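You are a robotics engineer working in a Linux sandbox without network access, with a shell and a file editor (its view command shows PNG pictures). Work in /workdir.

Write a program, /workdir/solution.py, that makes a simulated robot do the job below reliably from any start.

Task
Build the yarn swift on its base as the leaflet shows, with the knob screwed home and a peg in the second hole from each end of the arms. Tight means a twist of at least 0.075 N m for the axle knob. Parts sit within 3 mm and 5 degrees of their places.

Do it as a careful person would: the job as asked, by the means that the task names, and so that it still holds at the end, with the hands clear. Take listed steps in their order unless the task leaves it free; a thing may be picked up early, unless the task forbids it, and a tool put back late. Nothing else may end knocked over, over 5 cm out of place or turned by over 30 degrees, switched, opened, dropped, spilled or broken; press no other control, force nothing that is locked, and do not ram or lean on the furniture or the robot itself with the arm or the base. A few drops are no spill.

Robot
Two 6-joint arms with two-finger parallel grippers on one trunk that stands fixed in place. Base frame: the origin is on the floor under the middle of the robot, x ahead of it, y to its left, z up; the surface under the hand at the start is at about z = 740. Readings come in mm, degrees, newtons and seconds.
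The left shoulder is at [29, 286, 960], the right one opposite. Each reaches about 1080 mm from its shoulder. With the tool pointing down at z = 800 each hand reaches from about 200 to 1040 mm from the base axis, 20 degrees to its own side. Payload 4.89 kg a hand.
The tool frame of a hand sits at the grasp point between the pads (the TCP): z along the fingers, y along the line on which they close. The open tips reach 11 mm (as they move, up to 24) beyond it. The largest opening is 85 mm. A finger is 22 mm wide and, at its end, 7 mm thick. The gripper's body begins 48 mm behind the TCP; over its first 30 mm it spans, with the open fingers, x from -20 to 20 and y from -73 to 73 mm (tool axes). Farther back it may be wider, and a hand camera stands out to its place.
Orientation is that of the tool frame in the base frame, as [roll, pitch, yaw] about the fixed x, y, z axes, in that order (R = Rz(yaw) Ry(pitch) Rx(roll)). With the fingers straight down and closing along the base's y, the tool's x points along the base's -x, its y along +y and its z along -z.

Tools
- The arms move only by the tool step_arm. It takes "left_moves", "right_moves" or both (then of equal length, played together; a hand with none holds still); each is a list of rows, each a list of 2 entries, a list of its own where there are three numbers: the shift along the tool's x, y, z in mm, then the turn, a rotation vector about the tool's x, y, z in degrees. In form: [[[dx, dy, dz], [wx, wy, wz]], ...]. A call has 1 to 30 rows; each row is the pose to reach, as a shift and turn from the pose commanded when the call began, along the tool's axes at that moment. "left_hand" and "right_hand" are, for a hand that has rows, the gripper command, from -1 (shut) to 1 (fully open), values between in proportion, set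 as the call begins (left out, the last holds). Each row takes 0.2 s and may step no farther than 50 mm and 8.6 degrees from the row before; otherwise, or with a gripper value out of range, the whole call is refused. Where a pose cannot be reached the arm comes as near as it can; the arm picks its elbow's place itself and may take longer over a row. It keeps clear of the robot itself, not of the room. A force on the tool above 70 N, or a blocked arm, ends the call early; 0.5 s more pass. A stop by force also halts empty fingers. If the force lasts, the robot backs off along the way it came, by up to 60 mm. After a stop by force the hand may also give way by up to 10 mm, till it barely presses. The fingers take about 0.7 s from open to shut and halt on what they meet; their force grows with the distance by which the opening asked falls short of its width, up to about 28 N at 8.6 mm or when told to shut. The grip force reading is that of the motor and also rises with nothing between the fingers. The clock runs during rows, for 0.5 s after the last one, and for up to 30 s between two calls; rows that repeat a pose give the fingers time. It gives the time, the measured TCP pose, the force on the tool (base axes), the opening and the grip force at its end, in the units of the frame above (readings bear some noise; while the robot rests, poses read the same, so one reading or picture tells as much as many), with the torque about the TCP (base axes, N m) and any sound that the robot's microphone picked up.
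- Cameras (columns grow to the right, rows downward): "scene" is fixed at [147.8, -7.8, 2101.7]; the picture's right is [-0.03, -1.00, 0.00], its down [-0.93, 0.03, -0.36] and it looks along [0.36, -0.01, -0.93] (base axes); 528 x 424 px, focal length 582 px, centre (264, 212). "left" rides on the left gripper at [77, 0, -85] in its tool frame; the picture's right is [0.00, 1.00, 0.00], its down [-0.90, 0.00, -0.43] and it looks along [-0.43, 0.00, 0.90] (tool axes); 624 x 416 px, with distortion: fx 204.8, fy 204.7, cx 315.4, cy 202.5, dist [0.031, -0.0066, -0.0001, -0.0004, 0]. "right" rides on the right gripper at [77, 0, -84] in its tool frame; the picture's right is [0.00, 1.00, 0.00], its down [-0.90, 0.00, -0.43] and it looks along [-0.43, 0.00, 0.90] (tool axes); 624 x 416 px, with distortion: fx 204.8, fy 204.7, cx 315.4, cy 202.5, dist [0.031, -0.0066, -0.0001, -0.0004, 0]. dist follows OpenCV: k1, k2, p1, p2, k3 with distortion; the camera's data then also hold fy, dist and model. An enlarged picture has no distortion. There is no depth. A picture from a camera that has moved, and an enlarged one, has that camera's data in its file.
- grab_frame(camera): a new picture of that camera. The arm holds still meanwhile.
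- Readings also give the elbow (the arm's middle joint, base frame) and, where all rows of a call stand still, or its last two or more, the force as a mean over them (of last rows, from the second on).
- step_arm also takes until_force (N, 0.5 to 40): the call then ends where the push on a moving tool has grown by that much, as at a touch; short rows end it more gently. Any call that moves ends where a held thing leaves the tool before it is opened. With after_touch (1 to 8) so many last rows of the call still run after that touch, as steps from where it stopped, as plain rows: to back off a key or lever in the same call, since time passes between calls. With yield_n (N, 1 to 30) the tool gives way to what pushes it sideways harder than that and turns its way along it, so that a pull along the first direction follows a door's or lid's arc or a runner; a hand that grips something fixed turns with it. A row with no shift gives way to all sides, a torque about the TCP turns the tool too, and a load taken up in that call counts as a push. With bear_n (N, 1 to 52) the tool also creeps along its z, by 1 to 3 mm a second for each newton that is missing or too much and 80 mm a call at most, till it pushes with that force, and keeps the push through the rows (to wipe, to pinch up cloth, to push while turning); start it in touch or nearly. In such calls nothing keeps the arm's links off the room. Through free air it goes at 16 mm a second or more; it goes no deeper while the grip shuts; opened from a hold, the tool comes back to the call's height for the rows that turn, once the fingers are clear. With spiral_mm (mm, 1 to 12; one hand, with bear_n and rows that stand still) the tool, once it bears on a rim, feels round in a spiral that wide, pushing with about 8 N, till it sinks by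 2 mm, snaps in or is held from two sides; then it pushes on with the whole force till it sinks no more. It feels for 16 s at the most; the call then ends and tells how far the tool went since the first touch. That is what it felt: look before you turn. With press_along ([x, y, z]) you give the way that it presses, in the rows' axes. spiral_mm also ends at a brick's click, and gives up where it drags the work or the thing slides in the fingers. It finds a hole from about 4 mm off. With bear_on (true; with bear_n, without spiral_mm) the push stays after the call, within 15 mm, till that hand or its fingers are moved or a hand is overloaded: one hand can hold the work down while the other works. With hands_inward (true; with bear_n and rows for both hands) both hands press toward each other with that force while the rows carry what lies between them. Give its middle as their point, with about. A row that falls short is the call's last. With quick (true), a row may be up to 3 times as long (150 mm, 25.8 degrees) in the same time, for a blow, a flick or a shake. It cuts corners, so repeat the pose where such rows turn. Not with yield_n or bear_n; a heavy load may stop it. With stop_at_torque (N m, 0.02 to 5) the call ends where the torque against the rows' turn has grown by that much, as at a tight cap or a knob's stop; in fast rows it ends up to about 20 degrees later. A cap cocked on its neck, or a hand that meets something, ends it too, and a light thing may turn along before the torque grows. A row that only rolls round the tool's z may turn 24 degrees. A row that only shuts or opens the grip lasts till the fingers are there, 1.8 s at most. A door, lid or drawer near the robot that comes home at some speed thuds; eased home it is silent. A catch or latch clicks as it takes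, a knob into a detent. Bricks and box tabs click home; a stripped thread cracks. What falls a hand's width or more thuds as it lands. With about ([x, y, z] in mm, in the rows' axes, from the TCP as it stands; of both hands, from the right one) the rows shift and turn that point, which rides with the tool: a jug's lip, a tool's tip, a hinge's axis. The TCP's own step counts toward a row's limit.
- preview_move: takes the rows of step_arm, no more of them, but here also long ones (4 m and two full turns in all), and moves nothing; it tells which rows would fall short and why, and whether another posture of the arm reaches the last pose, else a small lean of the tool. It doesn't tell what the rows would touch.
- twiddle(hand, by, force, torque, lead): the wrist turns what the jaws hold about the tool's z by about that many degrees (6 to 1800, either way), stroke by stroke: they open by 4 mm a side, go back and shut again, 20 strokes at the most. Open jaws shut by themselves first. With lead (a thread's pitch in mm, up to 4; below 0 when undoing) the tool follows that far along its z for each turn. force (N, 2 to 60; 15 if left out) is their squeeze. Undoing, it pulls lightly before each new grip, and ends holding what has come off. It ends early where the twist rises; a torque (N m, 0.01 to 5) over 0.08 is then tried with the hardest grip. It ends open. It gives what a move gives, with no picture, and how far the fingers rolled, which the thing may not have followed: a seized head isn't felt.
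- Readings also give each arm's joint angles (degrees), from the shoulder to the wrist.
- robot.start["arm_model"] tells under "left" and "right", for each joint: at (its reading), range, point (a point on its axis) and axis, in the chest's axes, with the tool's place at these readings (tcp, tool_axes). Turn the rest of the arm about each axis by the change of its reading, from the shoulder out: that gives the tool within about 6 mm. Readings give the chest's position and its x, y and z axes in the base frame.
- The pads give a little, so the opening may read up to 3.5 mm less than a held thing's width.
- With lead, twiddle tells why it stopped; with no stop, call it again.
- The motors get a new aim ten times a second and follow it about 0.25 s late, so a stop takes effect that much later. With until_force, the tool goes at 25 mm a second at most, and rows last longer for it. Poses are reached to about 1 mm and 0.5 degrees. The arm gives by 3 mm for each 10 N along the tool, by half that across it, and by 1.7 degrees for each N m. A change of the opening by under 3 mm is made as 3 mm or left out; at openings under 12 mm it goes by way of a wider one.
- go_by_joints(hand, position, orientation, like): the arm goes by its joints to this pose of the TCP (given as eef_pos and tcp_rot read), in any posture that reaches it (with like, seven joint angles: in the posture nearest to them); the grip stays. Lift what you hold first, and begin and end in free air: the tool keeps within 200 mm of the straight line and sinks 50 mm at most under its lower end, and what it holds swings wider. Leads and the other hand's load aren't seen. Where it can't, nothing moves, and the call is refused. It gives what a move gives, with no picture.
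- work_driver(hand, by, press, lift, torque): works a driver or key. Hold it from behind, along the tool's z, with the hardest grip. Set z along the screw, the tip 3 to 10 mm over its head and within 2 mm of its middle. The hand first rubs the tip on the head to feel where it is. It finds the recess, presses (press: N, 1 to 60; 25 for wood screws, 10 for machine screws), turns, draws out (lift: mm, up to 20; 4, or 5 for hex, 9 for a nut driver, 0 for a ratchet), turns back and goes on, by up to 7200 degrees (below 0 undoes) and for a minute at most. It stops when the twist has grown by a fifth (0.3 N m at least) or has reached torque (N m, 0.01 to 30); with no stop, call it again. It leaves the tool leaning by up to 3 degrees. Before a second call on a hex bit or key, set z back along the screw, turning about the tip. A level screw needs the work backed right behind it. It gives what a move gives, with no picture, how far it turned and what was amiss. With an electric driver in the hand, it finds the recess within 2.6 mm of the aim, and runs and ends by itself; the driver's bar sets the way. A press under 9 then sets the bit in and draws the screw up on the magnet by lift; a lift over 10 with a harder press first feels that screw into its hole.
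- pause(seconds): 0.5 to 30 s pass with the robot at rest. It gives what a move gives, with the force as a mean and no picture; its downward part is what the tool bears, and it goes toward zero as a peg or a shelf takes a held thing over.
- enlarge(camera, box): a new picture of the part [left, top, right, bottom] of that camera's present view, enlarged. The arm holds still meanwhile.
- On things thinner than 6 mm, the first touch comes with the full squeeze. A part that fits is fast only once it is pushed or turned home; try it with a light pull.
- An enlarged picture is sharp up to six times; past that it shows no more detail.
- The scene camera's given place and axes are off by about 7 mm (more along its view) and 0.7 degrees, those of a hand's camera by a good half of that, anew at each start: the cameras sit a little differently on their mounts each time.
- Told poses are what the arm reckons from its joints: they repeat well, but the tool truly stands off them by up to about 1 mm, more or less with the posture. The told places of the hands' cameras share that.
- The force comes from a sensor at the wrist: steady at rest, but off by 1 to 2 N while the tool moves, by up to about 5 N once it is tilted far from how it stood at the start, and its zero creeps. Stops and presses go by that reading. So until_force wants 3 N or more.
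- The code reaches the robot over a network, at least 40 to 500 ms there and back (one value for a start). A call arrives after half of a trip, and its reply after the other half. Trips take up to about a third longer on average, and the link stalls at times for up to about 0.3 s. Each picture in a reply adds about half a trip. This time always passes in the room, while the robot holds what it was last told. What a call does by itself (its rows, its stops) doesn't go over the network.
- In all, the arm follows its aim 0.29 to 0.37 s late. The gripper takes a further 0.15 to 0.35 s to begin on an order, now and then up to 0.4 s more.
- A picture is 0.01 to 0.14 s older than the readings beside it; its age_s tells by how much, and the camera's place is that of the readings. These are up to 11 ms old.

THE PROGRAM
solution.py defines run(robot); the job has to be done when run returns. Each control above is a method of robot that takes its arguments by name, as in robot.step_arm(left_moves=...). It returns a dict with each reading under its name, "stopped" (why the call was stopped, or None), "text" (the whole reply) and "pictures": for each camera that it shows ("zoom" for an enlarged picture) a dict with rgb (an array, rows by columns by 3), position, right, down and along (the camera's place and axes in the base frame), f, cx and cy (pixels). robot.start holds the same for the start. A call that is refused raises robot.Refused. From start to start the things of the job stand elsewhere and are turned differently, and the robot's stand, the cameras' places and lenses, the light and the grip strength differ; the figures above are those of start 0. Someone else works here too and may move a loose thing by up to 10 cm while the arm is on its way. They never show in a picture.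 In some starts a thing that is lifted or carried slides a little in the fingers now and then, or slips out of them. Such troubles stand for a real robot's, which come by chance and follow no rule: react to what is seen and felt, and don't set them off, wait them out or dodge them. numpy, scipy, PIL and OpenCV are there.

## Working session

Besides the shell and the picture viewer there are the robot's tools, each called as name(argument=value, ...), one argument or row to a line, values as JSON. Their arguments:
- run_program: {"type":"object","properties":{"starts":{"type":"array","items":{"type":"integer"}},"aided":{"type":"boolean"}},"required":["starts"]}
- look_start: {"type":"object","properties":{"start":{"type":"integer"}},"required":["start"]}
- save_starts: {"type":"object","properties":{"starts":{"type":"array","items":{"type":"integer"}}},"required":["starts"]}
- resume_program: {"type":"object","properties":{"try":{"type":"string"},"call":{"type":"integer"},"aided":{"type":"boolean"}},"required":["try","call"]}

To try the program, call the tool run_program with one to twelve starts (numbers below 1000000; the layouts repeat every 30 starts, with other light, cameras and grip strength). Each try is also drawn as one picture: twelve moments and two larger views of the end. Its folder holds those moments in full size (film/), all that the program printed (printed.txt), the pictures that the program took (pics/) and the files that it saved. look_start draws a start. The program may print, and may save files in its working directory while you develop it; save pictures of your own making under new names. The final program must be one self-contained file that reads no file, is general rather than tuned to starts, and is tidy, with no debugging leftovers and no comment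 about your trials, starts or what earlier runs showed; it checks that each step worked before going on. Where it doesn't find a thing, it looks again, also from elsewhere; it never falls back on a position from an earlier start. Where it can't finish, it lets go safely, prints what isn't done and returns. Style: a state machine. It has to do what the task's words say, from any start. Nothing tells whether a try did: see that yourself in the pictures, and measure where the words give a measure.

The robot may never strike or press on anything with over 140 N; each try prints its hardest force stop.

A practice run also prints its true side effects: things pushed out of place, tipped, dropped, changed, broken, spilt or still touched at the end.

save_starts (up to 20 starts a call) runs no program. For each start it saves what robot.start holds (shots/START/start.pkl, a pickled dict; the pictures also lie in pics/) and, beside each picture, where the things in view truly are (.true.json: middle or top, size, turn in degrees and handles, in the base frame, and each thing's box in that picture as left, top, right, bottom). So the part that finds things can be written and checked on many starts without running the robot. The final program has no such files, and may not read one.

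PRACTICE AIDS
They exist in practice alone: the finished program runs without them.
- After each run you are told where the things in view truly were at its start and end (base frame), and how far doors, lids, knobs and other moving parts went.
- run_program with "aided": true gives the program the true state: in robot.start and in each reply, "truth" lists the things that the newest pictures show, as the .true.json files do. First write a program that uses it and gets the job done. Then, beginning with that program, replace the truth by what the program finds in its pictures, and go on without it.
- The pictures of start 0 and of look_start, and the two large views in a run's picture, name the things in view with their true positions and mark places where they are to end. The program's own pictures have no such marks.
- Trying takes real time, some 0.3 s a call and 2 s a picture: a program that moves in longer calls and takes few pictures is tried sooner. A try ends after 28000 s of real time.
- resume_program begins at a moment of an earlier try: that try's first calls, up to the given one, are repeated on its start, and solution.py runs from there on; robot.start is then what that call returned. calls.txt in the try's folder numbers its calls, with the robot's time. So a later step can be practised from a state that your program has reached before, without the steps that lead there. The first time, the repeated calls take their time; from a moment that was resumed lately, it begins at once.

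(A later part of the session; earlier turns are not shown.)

run_program(
  starts=[8,9,10,11,12,14],
  aided=true,
)

```text
start 8: the program ran to its end; ended at 850 s after 308 calls; force stops 0; side effects: none; picture: runs/019_start8/film.png
truly, at the start (base frame, mm): cross foot middle [613.0, 277.0, 760.0], turned 6.0 degrees; swift hub middle [532.0, -220.0, 765.0], turned -90.0 degrees; swift arm middle [645.0, 348.0, 758.0], turned 6.0 degrees; swift arm middle [639.0, 410.0, 758.0], turned 6.0 degrees; skein peg middle [747.0, -201.0, 807.0], turned -90.0 degrees; yarn rest middle [604.0, -230.0, 755.0], turned -90.0 degrees; skein peg middle [747.0, -247.0, 807.0], turned -90.0 degrees; yarn rest middle [587.0, -306.0, 755.0], turned -90.0 degrees; skein peg middle [747.0, -293.0, 807.0], turned -90.0 degrees; yarn rest middle [672.0, -230.0, 755.0], turned -90.0 degrees; skein peg middle [747.0, -339.0, 807.0], turned -90.0 degrees; yarn rest middle [526.0, -297.0, 755.0], turned 9.0 degrees; axle knob middle [564.0, -360.0, 758.0], turned -103.0 degrees; fittings board middle [632.0, -270.0, 754.0], turned -90.0 degrees; arm board middle [646.0, 343.0, 746.0], turned -84.0 degrees; swift base middle [652.0, 50.0, 786.0], turned -90.0 degrees
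truly, at the end (base frame, mm): cross foot middle [652.0, 50.0, 752.0], turned 0.0 degrees; swift hub middle [652.0, 50.0, 781.0], turned -104.0 degrees; swift arm middle [652.0, 50.0, 809.0], turned -45.0 degrees; swift arm middle [652.0, 51.0, 809.0], turned 45.0 degrees; skein peg middle [747.0, -201.0, 807.0], turned -90.0 degrees; yarn rest middle [604.0, -230.0, 755.0], turned -90.0 degrees; skein peg middle [747.0, -247.0, 807.0], turned -90.0 degrees; yarn rest middle [587.0, -306.0, 755.0], turned -90.0 degrees; skein peg middle [870.0, 44.0, 747.0], turned -8.0 degrees; yarn rest middle [672.0, -230.0, 755.0], turned -90.0 degrees; skein peg middle [747.0, -339.0, 807.0], turned -90.0 degrees; yarn rest middle [526.0, -297.0, 755.0], turned 9.0 degrees; axle knob middle [652.0, 50.0, 830.0], turned -96.0 degrees; arm board middle [646.0, 343.0, 746.0], turned -84.0 degrees
Not done: peg 1, peg 2, peg 3, peg 4, yarn rest 1, yarn rest 2, yarn rest 3, yarn rest 4

start 9: the program ran to its end; ended at 341 s after 171 calls; force stops 0; side effects: none; picture: runs/019_start9/film.png
truly, at the start (base frame, mm): cross foot middle [628.0, 333.0, 760.0], turned 2.0 degrees; swift hub middle [508.0, -262.0, 765.0], turned 76.0 degrees; swift arm middle [666.0, 401.0, 758.0], turned 2.0 degrees; swift arm middle [664.0, 464.0, 758.0], turned 2.0 degrees; skein peg middle [720.0, -202.0, 807.0], turned -88.0 degrees; yarn rest middle [578.0, -237.0, 755.0], turned -88.0 degrees; skein peg middle [722.0, -248.0, 807.0], turned -88.0 degrees; yarn rest middle [562.0, -347.0, 755.0], turned -96.0 degrees; skein peg middle [724.0, -294.0, 807.0], turned -88.0 degrees; yarn rest middle [648.0, -210.0, 755.0], turned -8.0 degrees; skein peg middle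 [726.0, -340.0, 807.0], turned -88.0 degrees; yarn rest middle [642.0, -337.0, 755.0], turned 31.0 degrees; axle knob middle [486.0, -333.0, 758.0], turned 132.0 degrees; arm board middle [666.0, 396.0, 746.0], turned -88.0 degrees; fittings board middle [608.0, -276.0, 754.0], turned -88.0 degrees; swift base middle [652.0, 50.0, 786.0], turned -90.0 degrees
truly, at the end (base frame, mm): cross foot middle [654.0, 84.0, 776.0], turned -7.0 degrees; swift hub middle [508.0, -262.0, 765.0], turned 76.0 degrees; swift arm middle [666.0, 401.0, 758.0], turned 2.0 degrees; swift arm middle [664.0, 464.0, 758.0], turned 2.0 degrees; skein peg middle [720.0, -202.0, 807.0], turned -88.0 degrees; yarn rest middle [578.0, -237.0, 755.0], turned -88.0 degrees; skein peg middle [722.0, -248.0, 807.0], turned -88.0 degrees; yarn rest middle [562.0, -347.0, 755.0], turned -96.0 degrees; skein peg middle [724.0, -294.0, 807.0], turned -88.0 degrees; yarn rest middle [648.0, -210.0, 755.0], turned -8.0 degrees; skein peg middle [726.0, -340.0, 807.0], turned -88.0 degrees; yarn rest middle [642.0, -337.0, 755.0], turned 31.0 degrees; axle knob middle [486.0, -333.0, 758.0], turned 132.0 degrees; arm board middle [666.0, 396.0, 746.0], turned -88.0 degrees
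Not done: cross foot, hub, lower arm, upper arm, knob, peg 1, peg 2, peg 3, peg 4, yarn rest 1, yarn rest 2, yarn rest 3, yarn rest 4

start 10: the program ran to its end; ended at 430 s after 191 calls; force stops 0; side effects: none; picture: runs/019_start10/film.png
truly, at the start (base frame, mm): cross foot middle [743.0, 212.0, 760.0], turned -1.0 degrees; swift hub middle [672.0, -253.0, 765.0], turned -94.0 degrees; swift arm middle [785.0, 278.0, 758.0], turned -1.0 degrees; swift arm middle [786.0, 341.0, 758.0], turned -1.0 degrees; skein peg middle [887.0, -247.0, 807.0], turned -94.0 degrees; yarn rest middle [743.0, -267.0, 755.0], turned -94.0 degrees; skein peg middle [885.0, -293.0, 807.0], turned -94.0 degrees; yarn rest middle [738.0, -347.0, 755.0], turned -94.0 degrees; skein peg middle [882.0, -339.0, 807.0], turned -94.0 degrees; yarn rest middle [824.0, -250.0, 755.0], turned -171.0 degrees; skein peg middle [879.0, -385.0, 807.0], turned -94.0 degrees; yarn rest middle [797.0, -370.0, 755.0], turned -80.0 degrees; axle knob middle [677.0, -382.0, 758.0], turned -82.0 degrees; arm board middle [785.0, 273.0, 746.0], turned -91.0 degrees; fittings board middle [768.0, -309.0, 754.0], turned -94.0 degrees; swift base middle [802.0, 0.0, 786.0], turned -90.0 degrees
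truly, at the end (base frame, mm): cross foot middle [803.0, 0.0, 752.0], turned 0.0 degrees; swift hub middle [803.0, 0.0, 781.0], turned -66.0 degrees; swift arm middle [784.0, 280.0, 758.0], turned -2.0 degrees; swift arm middle [786.0, 341.0, 758.0], turned -1.0 degrees; skein peg middle [887.0, -247.0, 807.0], turned -94.0 degrees; yarn rest middle [743.0, -267.0, 755.0], turned -94.0 degrees; skein peg middle [885.0, -293.0, 807.0], turned -94.0 degrees; yarn rest middle [738.0, -347.0, 755.0], turned -94.0 degrees; skein peg middle [882.0, -339.0, 807.0], turned -94.0 degrees; yarn rest middle [824.0, -250.0, 755.0], turned -171.0 degrees; skein peg middle [879.0, -385.0, 807.0], turned -94.0 degrees; yarn rest middle [797.0, -370.0, 755.0], turned -80.0 degrees; axle knob middle [677.0, -382.0, 758.0], turned -82.0 degrees
lower arm: the left hand was stopped: stopped in row 7 (left hand): the held thing left the tool; the commanded pose is now the measured one
Not done: lower arm, upper arm, knob, peg 1, peg 2, peg 3, peg 4, yarn rest 1, yarn rest 2, yarn rest 3, yarn rest 4

start 11: the program ran to its end; ended at 957 s after 366 calls; force stops 0; side effects: none; picture: runs/019_start11/film.png
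truly, at the start (base frame, mm): cross foot middle [698.0, 323.0, 762.0], turned -155.0 degrees; swift hub middle [632.0, -170.0, 765.0], turned -90.0 degrees; swift arm middle [756.0, 440.0, 758.0], turned 5.0 degrees; swift arm middle [751.0, 502.0, 758.0], turned 5.0 degrees; skein peg middle [847.0, -151.0, 807.0], turned -90.0 degrees; yarn rest middle [704.0, -180.0, 755.0], turned -90.0 degrees; skein peg middle [847.0, -197.0, 807.0], turned -90.0 degrees; yarn rest middle [704.0, -260.0, 755.0], turned -90.0 degrees; skein peg middle [847.0, -243.0, 807.0], turned -90.0 degrees; yarn rest middle [772.0, -180.0, 755.0], turned -90.0 degrees; skein peg middle [847.0, -289.0, 807.0], turned -90.0 degrees; yarn rest middle [772.0, -260.0, 755.0], turned -90.0 degrees; axle knob middle [607.0, -297.0, 758.0], turned -86.0 degrees; fittings board middle [732.0, -220.0, 754.0], turned -90.0 degrees; arm board middle [756.0, 435.0, 746.0], turned -85.0 degrees; swift base middle [752.0, 100.0, 786.0], turned -90.0 degrees
truly, at the end (base frame, mm): cross foot middle [751.0, 99.0, 752.0], turned 179.0 degrees; swift hub middle [752.0, 100.0, 781.0], turned -86.0 degrees; swift arm middle [751.0, 99.0, 809.0], turned -46.0 degrees; swift arm middle [751.0, 99.0, 809.0], turned 44.0 degrees; skein peg middle [842.0, 6.0, 858.0], turned -76.0 degrees; yarn rest middle [704.0, -180.0, 755.0], turned -90.0 degrees; skein peg middle [827.0, 238.0, 747.0], turned -55.0 degrees; yarn rest middle [704.0, -260.0, 755.0], turned -90.0 degrees; skein peg middle [845.0, 190.0, 858.0], turned -57.0 degrees; yarn rest middle [772.0, -180.0, 755.0], turned -90.0 degrees; skein peg middle [930.0, -125.0, 747.0], turned 178.0 degrees; yarn rest middle [772.0, -260.0, 755.0],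 turned -90.0 degrees; axle knob middle [751.0, 99.0, 830.0], turned -38.0 degrees
Not done: peg 3, peg 4, yarn rest 1, yarn rest 2, yarn rest 3, yarn rest 4

start 12: the program ran to its end; ended at 324 s after 163 calls; force stops 0; side effects: none; picture: runs/019_start12/film.png
truly, at the start (base frame, mm): cross foot middle [695.0, 187.0, 760.0], turned 5.0 degrees; swift hub middle [563.0, -343.0, 765.0], turned -94.0 degrees; swift arm middle [729.0, 257.0, 758.0], turned 5.0 degrees; swift arm middle [723.0, 320.0, 758.0], turned 5.0 degrees; skein peg middle [778.0, -340.0, 807.0], turned -94.0 degrees; yarn rest middle [643.0, -377.0, 755.0], turned -80.0 degrees; skein peg middle [775.0, -386.0, 807.0], turned -94.0 degrees; yarn rest middle [578.0, -409.0, 755.0], turned -9.0 degrees; skein peg middle [771.0, -432.0, 807.0], turned -94.0 degrees; yarn rest middle [711.0, -369.0, 755.0], turned -161.0 degrees; skein peg middle [768.0, -478.0, 807.0], turned -94.0 degrees; yarn rest middle [698.0, -476.0, 755.0], turned 170.0 degrees; axle knob middle [570.0, -466.0, 758.0], turned 48.0 degrees; fittings board middle [658.0, -400.0, 754.0], turned -94.0 degrees; swift base middle [702.0, -100.0, 786.0], turned -90.0 degrees; arm board middle [729.0, 252.0, 746.0], turned -85.0 degrees
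truly, at the end (base frame, mm): cross foot middle [701.0, -67.0, 776.0], turned -1.0 degrees; swift hub middle [563.0, -343.0, 765.0], turned -94.0 degrees; swift arm middle [729.0, 257.0, 758.0], turned 5.0 degrees; swift arm middle [723.0, 320.0, 758.0], turned 5.0 degrees; skein peg middle [778.0, -340.0, 807.0], turned -94.0 degrees; yarn rest middle [643.0, -377.0, 755.0], turned -80.0 degrees; skein peg middle [775.0, -386.0, 807.0], turned -94.0 degrees; yarn rest middle [578.0, -409.0, 755.0], turned -9.0 degrees; skein peg middle [771.0, -432.0, 807.0], turned -94.0 degrees; yarn rest middle [711.0, -369.0, 755.0], turned -161.0 degrees; skein peg middle [768.0, -478.0, 807.0], turned -94.0 degrees; yarn rest middle [698.0, -476.0, 755.0], turned 170.0 degrees; axle knob middle [570.0, -466.0, 758.0], turned 48.0 degrees; fittings board middle [658.0, -400.0, 754.0], turned -94.0 degrees
Not done: cross foot, hub, lower arm, upper arm, knob, peg 1, peg 2, peg 3, peg 4, yarn rest 1, yarn rest 2, yarn rest 3, yarn rest 4

start 14: the program ran to its end; ended at 468 s after 122 calls; force stops 0; side effects: none; picture: runs/019_start14/film.png
truly, at the start (base frame, mm): cross foot middle [798.0, 173.0, 762.0], turned 168.0 degrees; swift hub middle [676.0, -389.0, 765.0], turned -39.0 degrees; swift arm middle [794.0, 268.0, 758.0], turned 1.0 degrees; swift arm middle [793.0, 331.0, 758.0], turned 1.0 degrees; skein peg middle [891.0, -331.0, 807.0], turned -83.0 degrees; yarn rest middle [753.0, -376.0, 755.0], turned -83.0 degrees; skein peg middle [897.0, -377.0, 807.0], turned -83.0 degrees; yarn rest middle [762.0, -456.0, 755.0], turned -83.0 degrees; skein peg middle [902.0, -423.0, 807.0], turned -83.0 degrees; yarn rest middle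 [827.0, -328.0, 755.0], turned 99.0 degrees; skein peg middle [907.0, -468.0, 807.0], turned -83.0 degrees; yarn rest middle [829.0, -448.0, 755.0], turned -83.0 degrees; axle knob middle [684.0, -455.0, 758.0], turned 13.0 degrees; fittings board middle [785.0, -413.0, 754.0], turned -83.0 degrees; arm board middle [794.0, 263.0, 746.0], turned -89.0 degrees
truly, at the end (base frame, mm): cross foot middle [799.0, 40.0, 762.0], turned -166.0 degrees; swift hub middle [676.0, -389.0, 765.0], turned -39.0 degrees; swift arm middle [794.0, 268.0, 758.0], turned 1.0 degrees; swift arm middle [793.0, 331.0, 758.0], turned 1.0 degrees; skein peg middle [891.0, -331.0, 807.0], turned -83.0 degrees; yarn rest middle [753.0, -376.0, 755.0], turned -83.0 degrees; skein peg middle [897.0, -377.0, 807.0], turned -83.0 degrees; yarn rest middle [762.0, -456.0, 755.0], turned -83.0 degrees; skein peg middle [902.0, -423.0, 807.0], turned -83.0 degrees; yarn rest middle [827.0, -328.0, 755.0], turned 99.0 degrees; skein peg middle [907.0, -468.0, 807.0], turned -83.0 degrees; yarn rest middle [829.0, -448.0, 755.0], turned -83.0 degrees; axle knob middle [684.0, -455.0, 758.0], turned 13.0 degrees
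Not done: cross foot, hub, lower arm, upper arm, knob, peg 1, peg 2, peg 3, peg 4, yarn rest 1, yarn rest 2, yarn rest 3, yarn rest 4
```

```bash
cd /workdir; wc -l src/*.py; cat src/a_geo.py src/b_fit.py
```

```text
  299 src/a_geo.py
  144 src/b_fit.py
  144 src/c_find.py
  146 src/d_hand.py
  229 src/e_world.py
  590 src/f_job.py
 1552 total
"""Builds the yarn swift: cross foot, hub, two arms, knob, four pegs, four yarn rests.

The hand cameras find each part by its colour and outline and measure it by fitting its edges.
A state machine then fetches the part, measures it in the fingers, sets it in place by touch
and looks whether it sits right. Lengths are in mm and angles in degrees.
"""
import collections
import functools
import itertools

import cv2
import numpy as np
from scipy.spatial.transform import Rotation

X, Y, Z = np.eye(3)
FLAT = np.array([1.0, 1.0, 0.0])


# ---------------------------------------------------------------- geometry

def norm(v):
    return float(np.linalg.norm(v))


def unit(v):
    return v / max(norm(v), 1e-9)


def turn(axis, angle):
    return cv2.Rodrigues(np.radians(angle) * np.asarray(axis, float))[0]


def turn_of(R):
    """The rotation vector of R."""
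    return Rotation.from_matrix(R).as_rotvec(degrees=True)


def heading(angle):
    return np.array([np.cos(np.radians(angle)), np.sin(np.radians(angle)), 0.0])


def bearing(v):
    return float(np.degrees(np.arctan2(v[1], v[0])))


def wrap(angle, period=360.0):
    return (angle + period / 2) % period - period / 2


def angle_between(a, b):
    return float(np.degrees(np.arccos(np.clip(unit(a) @ unit(b), -1, 1))))


def swing(a, b):
    """The least rotation that takes direction a to direction b."""
    axis = np.cross(a, b)
    if norm(axis) < 1e-6:
        axis = np.cross(a, X if abs(unit(a)[0]) < 0.9 else Y)
    return turn(unit(axis), angle_between(a, b))


def tool_down(yaw, tilt=0.0):
    """Fingers down with the camera behind them as seen along yaw; tilt lifts the camera over them."""
    return turn(Z, yaw) @ np.diag([-1.0, 1.0, -1.0]) @ turn(Y, tilt)


class Pose:
    def __init__(self, p=(0, 0, 0), R=None):
        self.p = np.array(p, float)
        self.R = np.eye(3) if R is None else np.array(R, float)

    def __matmul__(self, other):
        return Pose(self.p + self.R @ other.p, self.R @ other.R)

    def __call__(self, points):
        return np.asarray(points, float) @ self.R.T + self.p

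    def local(self, points):
        return (np.asarray(points, float) - self.p) @ self.R

    def inv(self):
        return Pose(-self.R.T @ self.p, self.R.T)

    def moved(self, shift):
        return Pose(self.p + shift, self.R)

    @property
    def axis(self):
        return self.R[:, 2]

    @property
    def yaw(self):
        return bearing(self.R[:, 0])


class Shape:
    """A rigid thing as boxes and cylinders about its z axis, with sample points on its edges."""

    def __init__(self):
        self.boxes, self.cylinders, self.limbs = [], [], []
        self.edges = np.zeros((0, 4, 3))
        self.skin = np.zeros((0, 3))

    def add_edges(self, points, tangents, face_a, face_b):
        block = np.stack(np.broadcast_arrays(points, tangents, face_a, face_b), axis=1)
        self.edges = np.concatenate([self.edges, block])

    def line(self, a, b, face_a, face_b, pitch=5.0):
        a, b = np.array(a, float), np.array(b, float)
        n = max(2, int(round(norm(b - a) / pitch)))
        along = (np.arange(n)[:, None] + 0.5) / n
        self.add_edges(a + along * (b - a), unit(b - a), unit(np.array(face_a, float)), unit(np.array(face_b, float)))

    def circle(self, radius, z, face_a, face_b, x=0.0, pitch=2.2):
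        """Faces are given as (outward, upward) parts of their normals."""
        n = max(12, int(2 * np.pi * radius / pitch))
        a = np.arange(n) * 2 * np.pi / n
        out = np.stack([np.cos(a), np.sin(a), 0 * a], axis=1)
        faces = [(r * out + up * Z) / np.hypot(r, up) for r, up in (face_a, face_b)]
        self.add_edges(radius * out + [x, 0, z], np.cross(Z, out), *faces)

    def hole(self, radius, chamfer, z, up, x=0.0):
        self.circle(radius + chamfer, z, (0, up), (0, up), x, pitch=1.8)
        self.circle(radius, z - up * chamfer, (-1, up), (-1, up), x, pitch=1.8)

    def box(self, low, high):
        low, high = np.array(low, float), np.array(high, float)
        self.boxes.append((low, high))
        counts = np.ceil((high - low) / 5).astype(int) + 1
        grid = np.stack(np.meshgrid(*map(np.linspace, low, high, counts)), axis=-1).reshape(-1, 3)
        outer = (np.isclose(grid, low) | np.isclose(grid, high)).any(axis=1)
        self.skin = np.concatenate([self.skin, grid[outer]])
        return self

    def cylinder(self, radius, z0, z1):
        self.cylinders.append((radius, z0, z1))
        self.limbs.append((radius, z0, z1))
        a = np.linspace(0, 2 * np.pi, max(8, int(radius * 1.5)), endpoint=False)
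        for z in np.linspace(z0, z1, int(np.ceil((z1 - z0) / 5)) + 1):
            ring = np.stack([radius * np.cos(a), radius * np.sin(a), z + 0 * a], axis=1)
            self.skin = np.concatenate([self.skin, ring])
        return self

    def outline(self, eye):
        """Points and tangents of the edges that face the eye, all in the shape's own frame."""
        points, tangents, face_a, face_b = self.edges.transpose(1, 0, 2)
        sight = eye - points
        sight /= np.linalg.norm(sight, axis=1, keepdims=True)
        facing = np.maximum((sight * face_a).sum(axis=1), (sight * face_b).sum(axis=1)) > 0.08
        points, tangents = [points[facing]], [tangents[facing]]
        away = np.hypot(eye[0], eye[1])
        for radius, z0, z1 in self.limbs:
            if away > 1.5 * radius:
                z = np.arange(z0 + 1.2, z1 - 1, 2.4)
                for side in (-1, 1):
                    out = heading(bearing(eye) + side * np.degrees(np.arccos(radius / away)))
                    points.append(radius * out + z[:, None] * Z)
                    tangents.append(np.tile(Z, (len(z), 1)))
        return np.concatenate(points), np.concatenate(tangents)

    def hides(self, eye, points, margin):
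        """Which points lie behind the shape, grown by margin, as seen from the eye."""
        ray = points - eye
        ray[np.abs(ray) < 1e-9] = 1e-9
        hidden = np.zeros(len(points), bool)
        for low, high in self.boxes:
            a, b = (low - margin - eye) / ray, (high + margin - eye) / ray
            enter, leave = np.minimum(a, b).max(axis=1), np.maximum(a, b).min(axis=1)
            hidden |= (enter < leave) & (enter < 1) & (leave > 0)
        for radius, z0, z1 in self.cylinders:
            a, b = (z0 - margin - eye[2]) / ray[:, 2], (z1 + margin - eye[2]) / ray[:, 2]
            square = (ray[:, :2] ** 2).sum(axis=1)
            middle = -(ray[:, :2] @ eye[:2]) / square
            half = middle ** 2 - (eye[:2] @ eye[:2] - (radius + margin) ** 2) / square
            root = np.sqrt(np.maximum(half, 0))
            enter, leave = np.maximum(np.minimum(a, b), middle - root), np.minimum(np.maximum(a, b), middle + root)
            hidden |= (half > 0) & (enter < leave) & (enter < 1) & (leave > 0)
        return hidden

    def distance(self, points):
        """Signed distance of points from the shape's surface."""
        best = np.full(len(points), np.inf)
        offsets = [np.maximum(low - points, points - high) for low, high in self.boxes]
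        for radius, z0, z1 in self.cylinders:
            offsets.append(np.stack([np.hypot(points[:, 0], points[:, 1]) - radius,
                                     np.maximum(z0 - points[:, 2], points[:, 2] - z1)], axis=1))
        for d in offsets:
            best = np.minimum(best, np.linalg.norm(np.maximum(d, 0), axis=1) + np.minimum(d.max(axis=1), 0))
        return best


def lap_bar(length, width, height, notch, up, holes=(), bevel=2.0):
    """A bar along x with a half-lap notch that opens to the side `up`; holes are (x, bore, chamfer)."""
    shape = Shape()
    l, w, h, n = length / 2, width / 2, height / 2 * up, notch / 2
    shape.box([-n, -w, min(0, -h)], [n, w, max(0, -h)])
    for s in (-1, 1):
        shape.box([min(s * n, s * l), -w, -abs(h)], [max(s * n, s * l), w, abs(h)])
        shape.line([-l, s * w, -h], [l, s * w, -h], s * Y, -up * Z)
        shape.line([-n, s * w, 0], [n, s * w, 0], s * Y, up * Z, pitch=3)
        shape.line([s * (n + bevel), -w, h], [s * (n + bevel), w, h], up * Z, up * Z, pitch=3)
        shape.line([s * n, -w, h - up * bevel], [s * n, w, h - up * bevel], up * Z - s * X, -s * X, pitch=3)
        for t in (-1, 1):
            shape.line([t * (n + bevel), s * w, h], [t * l, s * w, h], s * Y, up * Z)
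            shape.line([s * l, -w, t * h], [s * l, w, t * h], s * X, t * up * Z, pitch=3)
            shape.line([s * l, t * w, -h], [s * l, t * w, h], s * X, t * Y, pitch=4)
            shape.line([s * n, t * w, 0], [s * n, t * w, h - up * bevel], t * Y, t * Y, pitch=3)
    for x, bore, chamfer in holes:
        shape.hole(bore, chamfer, h if x else 0, up, x)
        shape.hole(bore, chamfer, -h, -up, x)
    return shape


def bored_disc(radius, height, bore, chamfer=1.0):
    shape = Shape().cylinder(radius, -height / 2, height / 2)
    for up in (-1, 1):
        shape.circle(radius - chamfer, up * height / 2, (0, up), (0, up))
        shape.circle(radius, up * (height / 2 - chamfer), (1, up), (1, 0))
        shape.hole(bore, chamfer, up * height / 2, up)
    return shape


def base_shape():
    shape = lap_bar(260, 45, 24, 46, 1).cylinder(4, 0, 77)
    shape.circle(3, 80, (0, 1), (0, 1), pitch=0.8)
    return shape


def knob_shape():
    shape = Shape().cylinder(16, -4, 6).cylinder(9, -10, -4)
    shape.cylinders.append((14.5, 6, 10))
    shape.circle(14, 10, (0, 1), (1, 1))
    shape.circle(16, 6, (1, 1), (1, 0))
    shape.circle(16, -3.8, (1, 0), (0, -1))
    shape.circle(8.5, -10, (1, -1), (0, -1))
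    shape.hole(3.4, 0.8, -10, -1)
    return shape


def peg_shape():
    shape = Shape().cylinder(7, -39, 52).cylinder(4, -55, -39)
    shape.cylinders.append((5.5, 52, 56))
    shape.circle(4.05, 56, (0, 1), (1, 1), pitch=1.0)
    shape.circle(7, -39, (1, 0), (0, -1), pitch=1.2)
    shape.circle(4, -55, (1, 0), (1, -1), pitch=1.0)
    return shape


def tray_shape(length):
    shape = Shape().box([-length / 2, -105, -8], [length / 2, 105, 0])
    for s in (-1, 1):
        l = length / 2
        shape.box([-l, s * 102 - 3, 0], [l, s * 102 + 3, 4]).box([s * (l - 3) - 3, -99, 0], [s * (l - 3) + 3, 99, 4])
        for inset in (0, 6):
            shape.line([inset - l, s * (105 - inset), 4], [l - inset, s * (105 - inset), 4], Z, Z, pitch=10)
            shape.line([s * (l - inset), inset - 105, 4], [s * (l - inset), 105 - inset, 4], Z, Z, pitch=10)
    return shape


def finger_reach(opening):
    """How far the finger tips stand beyond the TCP."""
    return float(np.sqrt(57.15 ** 2 - (opening / 2 - 5.5) ** 2) - 33)


@functools.cache
def gripper_shape(opening, with_wrist=True):
    half, tip = opening / 2, finger_reach(opening)
    shape = Shape()
    for s in (-1, 1):
        for x, y0, y1, z0, z1 in ((11, half, half + 7, tip - 6, tip), (11, half, half + 14, tip - 38, tip - 6),
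                                  (14, half + 2, half + 31, tip - 54, tip - 38), (19.5, 6, half + 14, -76, tip - 43),
                                  (14, 30, max(half + 31, 62), -95, tip - 54)):
            shape.box([-x, min(s * y0, s * y1), z0], [x, max(s * y0, s * y1), z1])
    shape.box([-20, -40, -102], [20, 40, -48])
    if with_wrist:
        shape.box([-55, -18, -119], [-31, 18, -83]).box([30, -25, -120], [98, 25, -82]).cylinder(40, -200, -102)
    return shape


def fittings_tray_shape():
    shape = tray_shape(310).box([95, -90, 0], [135, 90, 20])
    for s in (-1, 1):
        shape.line([115 + 20 * s, -90, 20], [115 + 20 * s, 90, 20], Z, Z)
        shape.line([95, 90 * s, 20], [135, 90 * s, 20], Z, Z)
    return shape


ARM_HOLES = (70, 100, 130, 160)
SHAPES = {
    "base": base_shape(),
    "foot": lap_bar(260, 45, 24, 46, -1, [(0, 4.2, 0.8)]),
    "hub": bored_disc(24, 35, 4.5),
    "arm": lap_bar(360, 32, 20, 33, 1, [(0, 4.5, 1)] + [(s * x, 4.15, 0.8) for x in ARM_HOLES for s in (-1, 1)]),
    "knob": knob_shape(),
    "peg": peg_shape(),
    "rest": bored_disc(19, 14, 7.5),
    "arm tray": tray_shape(380),
    "fittings tray": fittings_tray_shape(),
}


# ---------------------------------------------------------------- pictures and edge fitting

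def camera_pose(picture):
    axes = np.column_stack([picture["right"], picture["down"], picture["along"]])
    return Pose(picture["position"], Rotation.from_matrix(axes).as_matrix())


class View:
    """A picture of a hand camera. The mount is that camera's true pose in its told frame, cast its error of hue."""

    def __init__(self, picture, tool, opening, mount, cast):
        rgb = picture["rgb"]
        self.f, self.centre = float(picture["f"]), np.array([picture["cx"], picture["cy"]]) - 0.5
        if picture.get("dist") is not None:
            lens = np.array([[self.f, 0, self.centre[0]], [0, picture.get("fy", self.f), self.centre[1]], [0, 0, 1]])
            ideal = lens.copy()
            ideal[1, 1] = self.f
            rgb = cv2.undistort(rgb, lens, np.array(picture["dist"], float), None, ideal)
        self.rgb = rgb.astype(np.float32)
        self.tone = cv2.GaussianBlur(np.log(self.rgb + 40), (0, 0), 0.7)
        self.size = np.array(rgb.shape[1::-1])
        self.told, self.mount, self.cast = camera_pose(picture), mount, cast
        self.blockers = [(gripper_shape(round(opening), False), tool, 1.5)]

    @property
    def camera(self):
        return self.told @ self.mount

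    def project(self, points):
        q = self.camera.local(points)
        return self.f * q[..., :2] / np.maximum(q[..., 2:], 1e-3) + self.centre

    def ray(self, pixel):
        return self.camera.R @ unit(np.append((np.asarray(pixel) - self.centre) / self.f, 1))

    def shows(self, points, others=(), border=3):
        """Which points lie in the picture, hidden neither by the hand nor by the other things."""
        pixels = self.project(points)
        seen = ((pixels > border) & (pixels < self.size - 1 - border)).all(axis=1)
        eye = self.camera.p
        points = points + 2.5 * (eye - points) / np.linalg.norm(eye - points, axis=1, keepdims=True)
        for shape, pose, margin in itertools.chain(self.blockers, ((s, p, -0.3) for s, p in others)):
            seen[seen] = ~shape.hides(pose.local(eye), pose.local(points[seen]), margin)
        return seen

    def sample(self, image, pixels):
        pixels = pixels.astype(np.float32)
        return cv2.remap(image, pixels[..., 0], pixels[..., 1], cv2.INTER_LINEAR, borderMode=cv2.BORDER_REPLICATE)


class EdgeSearch:
    """The edges that a picture shows near the outline of a shape in a supposed pose."""

    KEPT = 5

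    def __init__(self, view, shape, pose, reach, others):
        self.view = view
        points, tangents = shape.outline(pose.local(view.camera.p))
        seen = view.shows(pose(points), [(shape, pose), *others])
        points, tangents = points[seen], tangents[seen]
        self.scale = view.f / np.maximum(view.camera.local(pose(points))[:, 2], 20)
        pixels = view.project(pose(points))
        along = view.project(pose(points + 0.1 * tangents)) - pixels
        length = np.linalg.norm(along, axis=1)
        plain = length > 0.025 * self.scale
        self.points, self.pixels, self.scale = points[plain], pixels[plain], self.scale[plain]
        along = along[plain] / length[plain, None]
        self.normals = along[:, ::-1] * [1, -1]
        self.offsets = self.weights = np.zeros((0, self.KEPT))
        if len(self.points):
            self.find_edges(along, reach)

    def find_edges(self, along, reach):
        span = int(np.clip(reach * np.median(self.scale), 4, 70)) + 2
        steps = np.arange(-span, span + 1)
        sideways = np.linspace(-1, 1, 5)[:, None] * np.clip(0.9 * self.scale, 1, 4)
        grid = self.pixels[:, None] + steps[:, None] * self.normals[:, None]
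        profile = np.mean([self.view.sample(self.view.tone, grid + (s[:, None] * along)[:, None]) for s in sideways], axis=0)
        slope = np.linalg.norm(profile[:, 2:] - profile[:, :-2], axis=2) / 2
        floor = 2.2 * np.percentile(slope, 30) + 0.003
        left, middle, right = slope[:, :-2], slope[:, 1:-1], slope[:, 2:]
        peaks = np.where((middle > left) & (middle >= right) & (middle > floor), middle, 0)
        best = np.argsort(-peaks, axis=1)[:, :self.KEPT]
        left, middle, right, peaks = (np.take_along_axis(a, best, axis=1) for a in (left, middle, right, peaks))
        self.offsets = steps[2:-2][best] + np.clip(0.5 * (right - left) / np.maximum(2 * middle - left - right, 1e-9), -1, 1)
        self.weights = np.maximum(peaks - 0.7 * floor, 0) / (peaks + 0.035)

    def misfit(self, pose, width):
        """For each point: how far it is off the edges within width of it (pixels), and their weight."""
        shift = ((self.view.project(pose(self.points)) - self.pixels) * self.normals).sum(axis=1)
        gaps = shift[:, None] - self.offsets
        weights = self.weights * np.exp(-0.5 * (gaps / np.maximum(width * self.scale, 0.6)[:, None]) ** 2)
        total = weights.sum(axis=1)
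        return (weights * gaps).sum(axis=1) / (total + 1e-9), total / (total + 0.15)

    def slopes(self, pose, pivot):
        """How the misfit changes with the shape's shift and turn about the pivot, and with the camera's mount."""
        camera, world = self.view.camera, pose(self.points)
        q = camera.local(world)
        g = np.column_stack([self.normals, -(self.normals * q[:, :2]).sum(axis=1) / q[:, 2]]) * self.view.f / q[:, 2:]
        w = g @ camera.R.T
        return np.hstack([w, np.radians(np.cross(world - pose(pivot), w)), -g, np.radians(np.cross(g, q))])


class Fit:
    """A pose, the share of its outline that lies on edges, and how many outline points were in view."""

    def __init__(self, pose, score, points):
        self.pose, self.score, self.points = pose, score, points


def fit_pose(views, shape, guess, spread, reach=4.0, others=(), frame=None, calibrate=False):
    """Fits a shape to the edges in the views. spread: how far it may be off the guess, in shift and turn
    about the origin and axes of frame. With calibrate, the views' camera mount is fitted as well."""
    frame = frame or Pose(guess.p)
    pivot = guess.local(frame.p)
    prior = np.zeros((12, 12))
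    prior[:6, :6] = np.kron(np.eye(2), frame.R.T) / np.array(spread, float)[:, None]
    prior[6:, 6:] = np.diag(1 / np.array([4, 4, 4, 0.5, 0.5, 0.5]))
    pose, mount, free = guess, views[0].mount, 12 if calibrate else 6
    while True:
        searches = [EdgeSearch(view, shape, pose, max(1.6 * reach, 1.5), others) for view in views]
        searches = [search for search in searches if len(search.points)]
        if not searches:
            return Fit(guess, 0.0, 0)
        for width in np.repeat(np.maximum(reach * np.array([0.6, 0.4, 0.25]), 0.2), 3):
            off = np.concatenate([pose(pivot) - frame.p, turn_of(pose.R @ guess.R.T), mount.p, turn_of(mount.R)])
            normal, pull = prior.T @ prior, prior.T @ prior @ off
            for search in searches:
                gaps, weights = search.misfit(pose, width)
                weights = weights / (np.maximum(width * search.scale, 0.6) * 2.5) ** 2
                slopes = search.slopes(pose, pivot)
                normal, pull = normal + slopes.T @ (slopes * weights[:, None]), pull + slopes.T @ (weights * gaps)
            step = -np.linalg.solve(normal[:free, :free], pull[:free])
            pose = Pose(pose(pivot) + step[:3], turn(step[3:6], 1) @ pose.R) @ Pose(-pivot)
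            if calibrate:
                moved = mount @ Pose(step[6:9], turn(step[9:], 1))
                mount.p, mount.R = moved.p, moved.R
        if reach <= 1.0:
            support = np.concatenate([search.misfit(pose, 0.3)[1] for search in searches])
            return Fit(pose, float(support.mean()), len(support))
        reach = max(reach * 0.4, 0.8)
```

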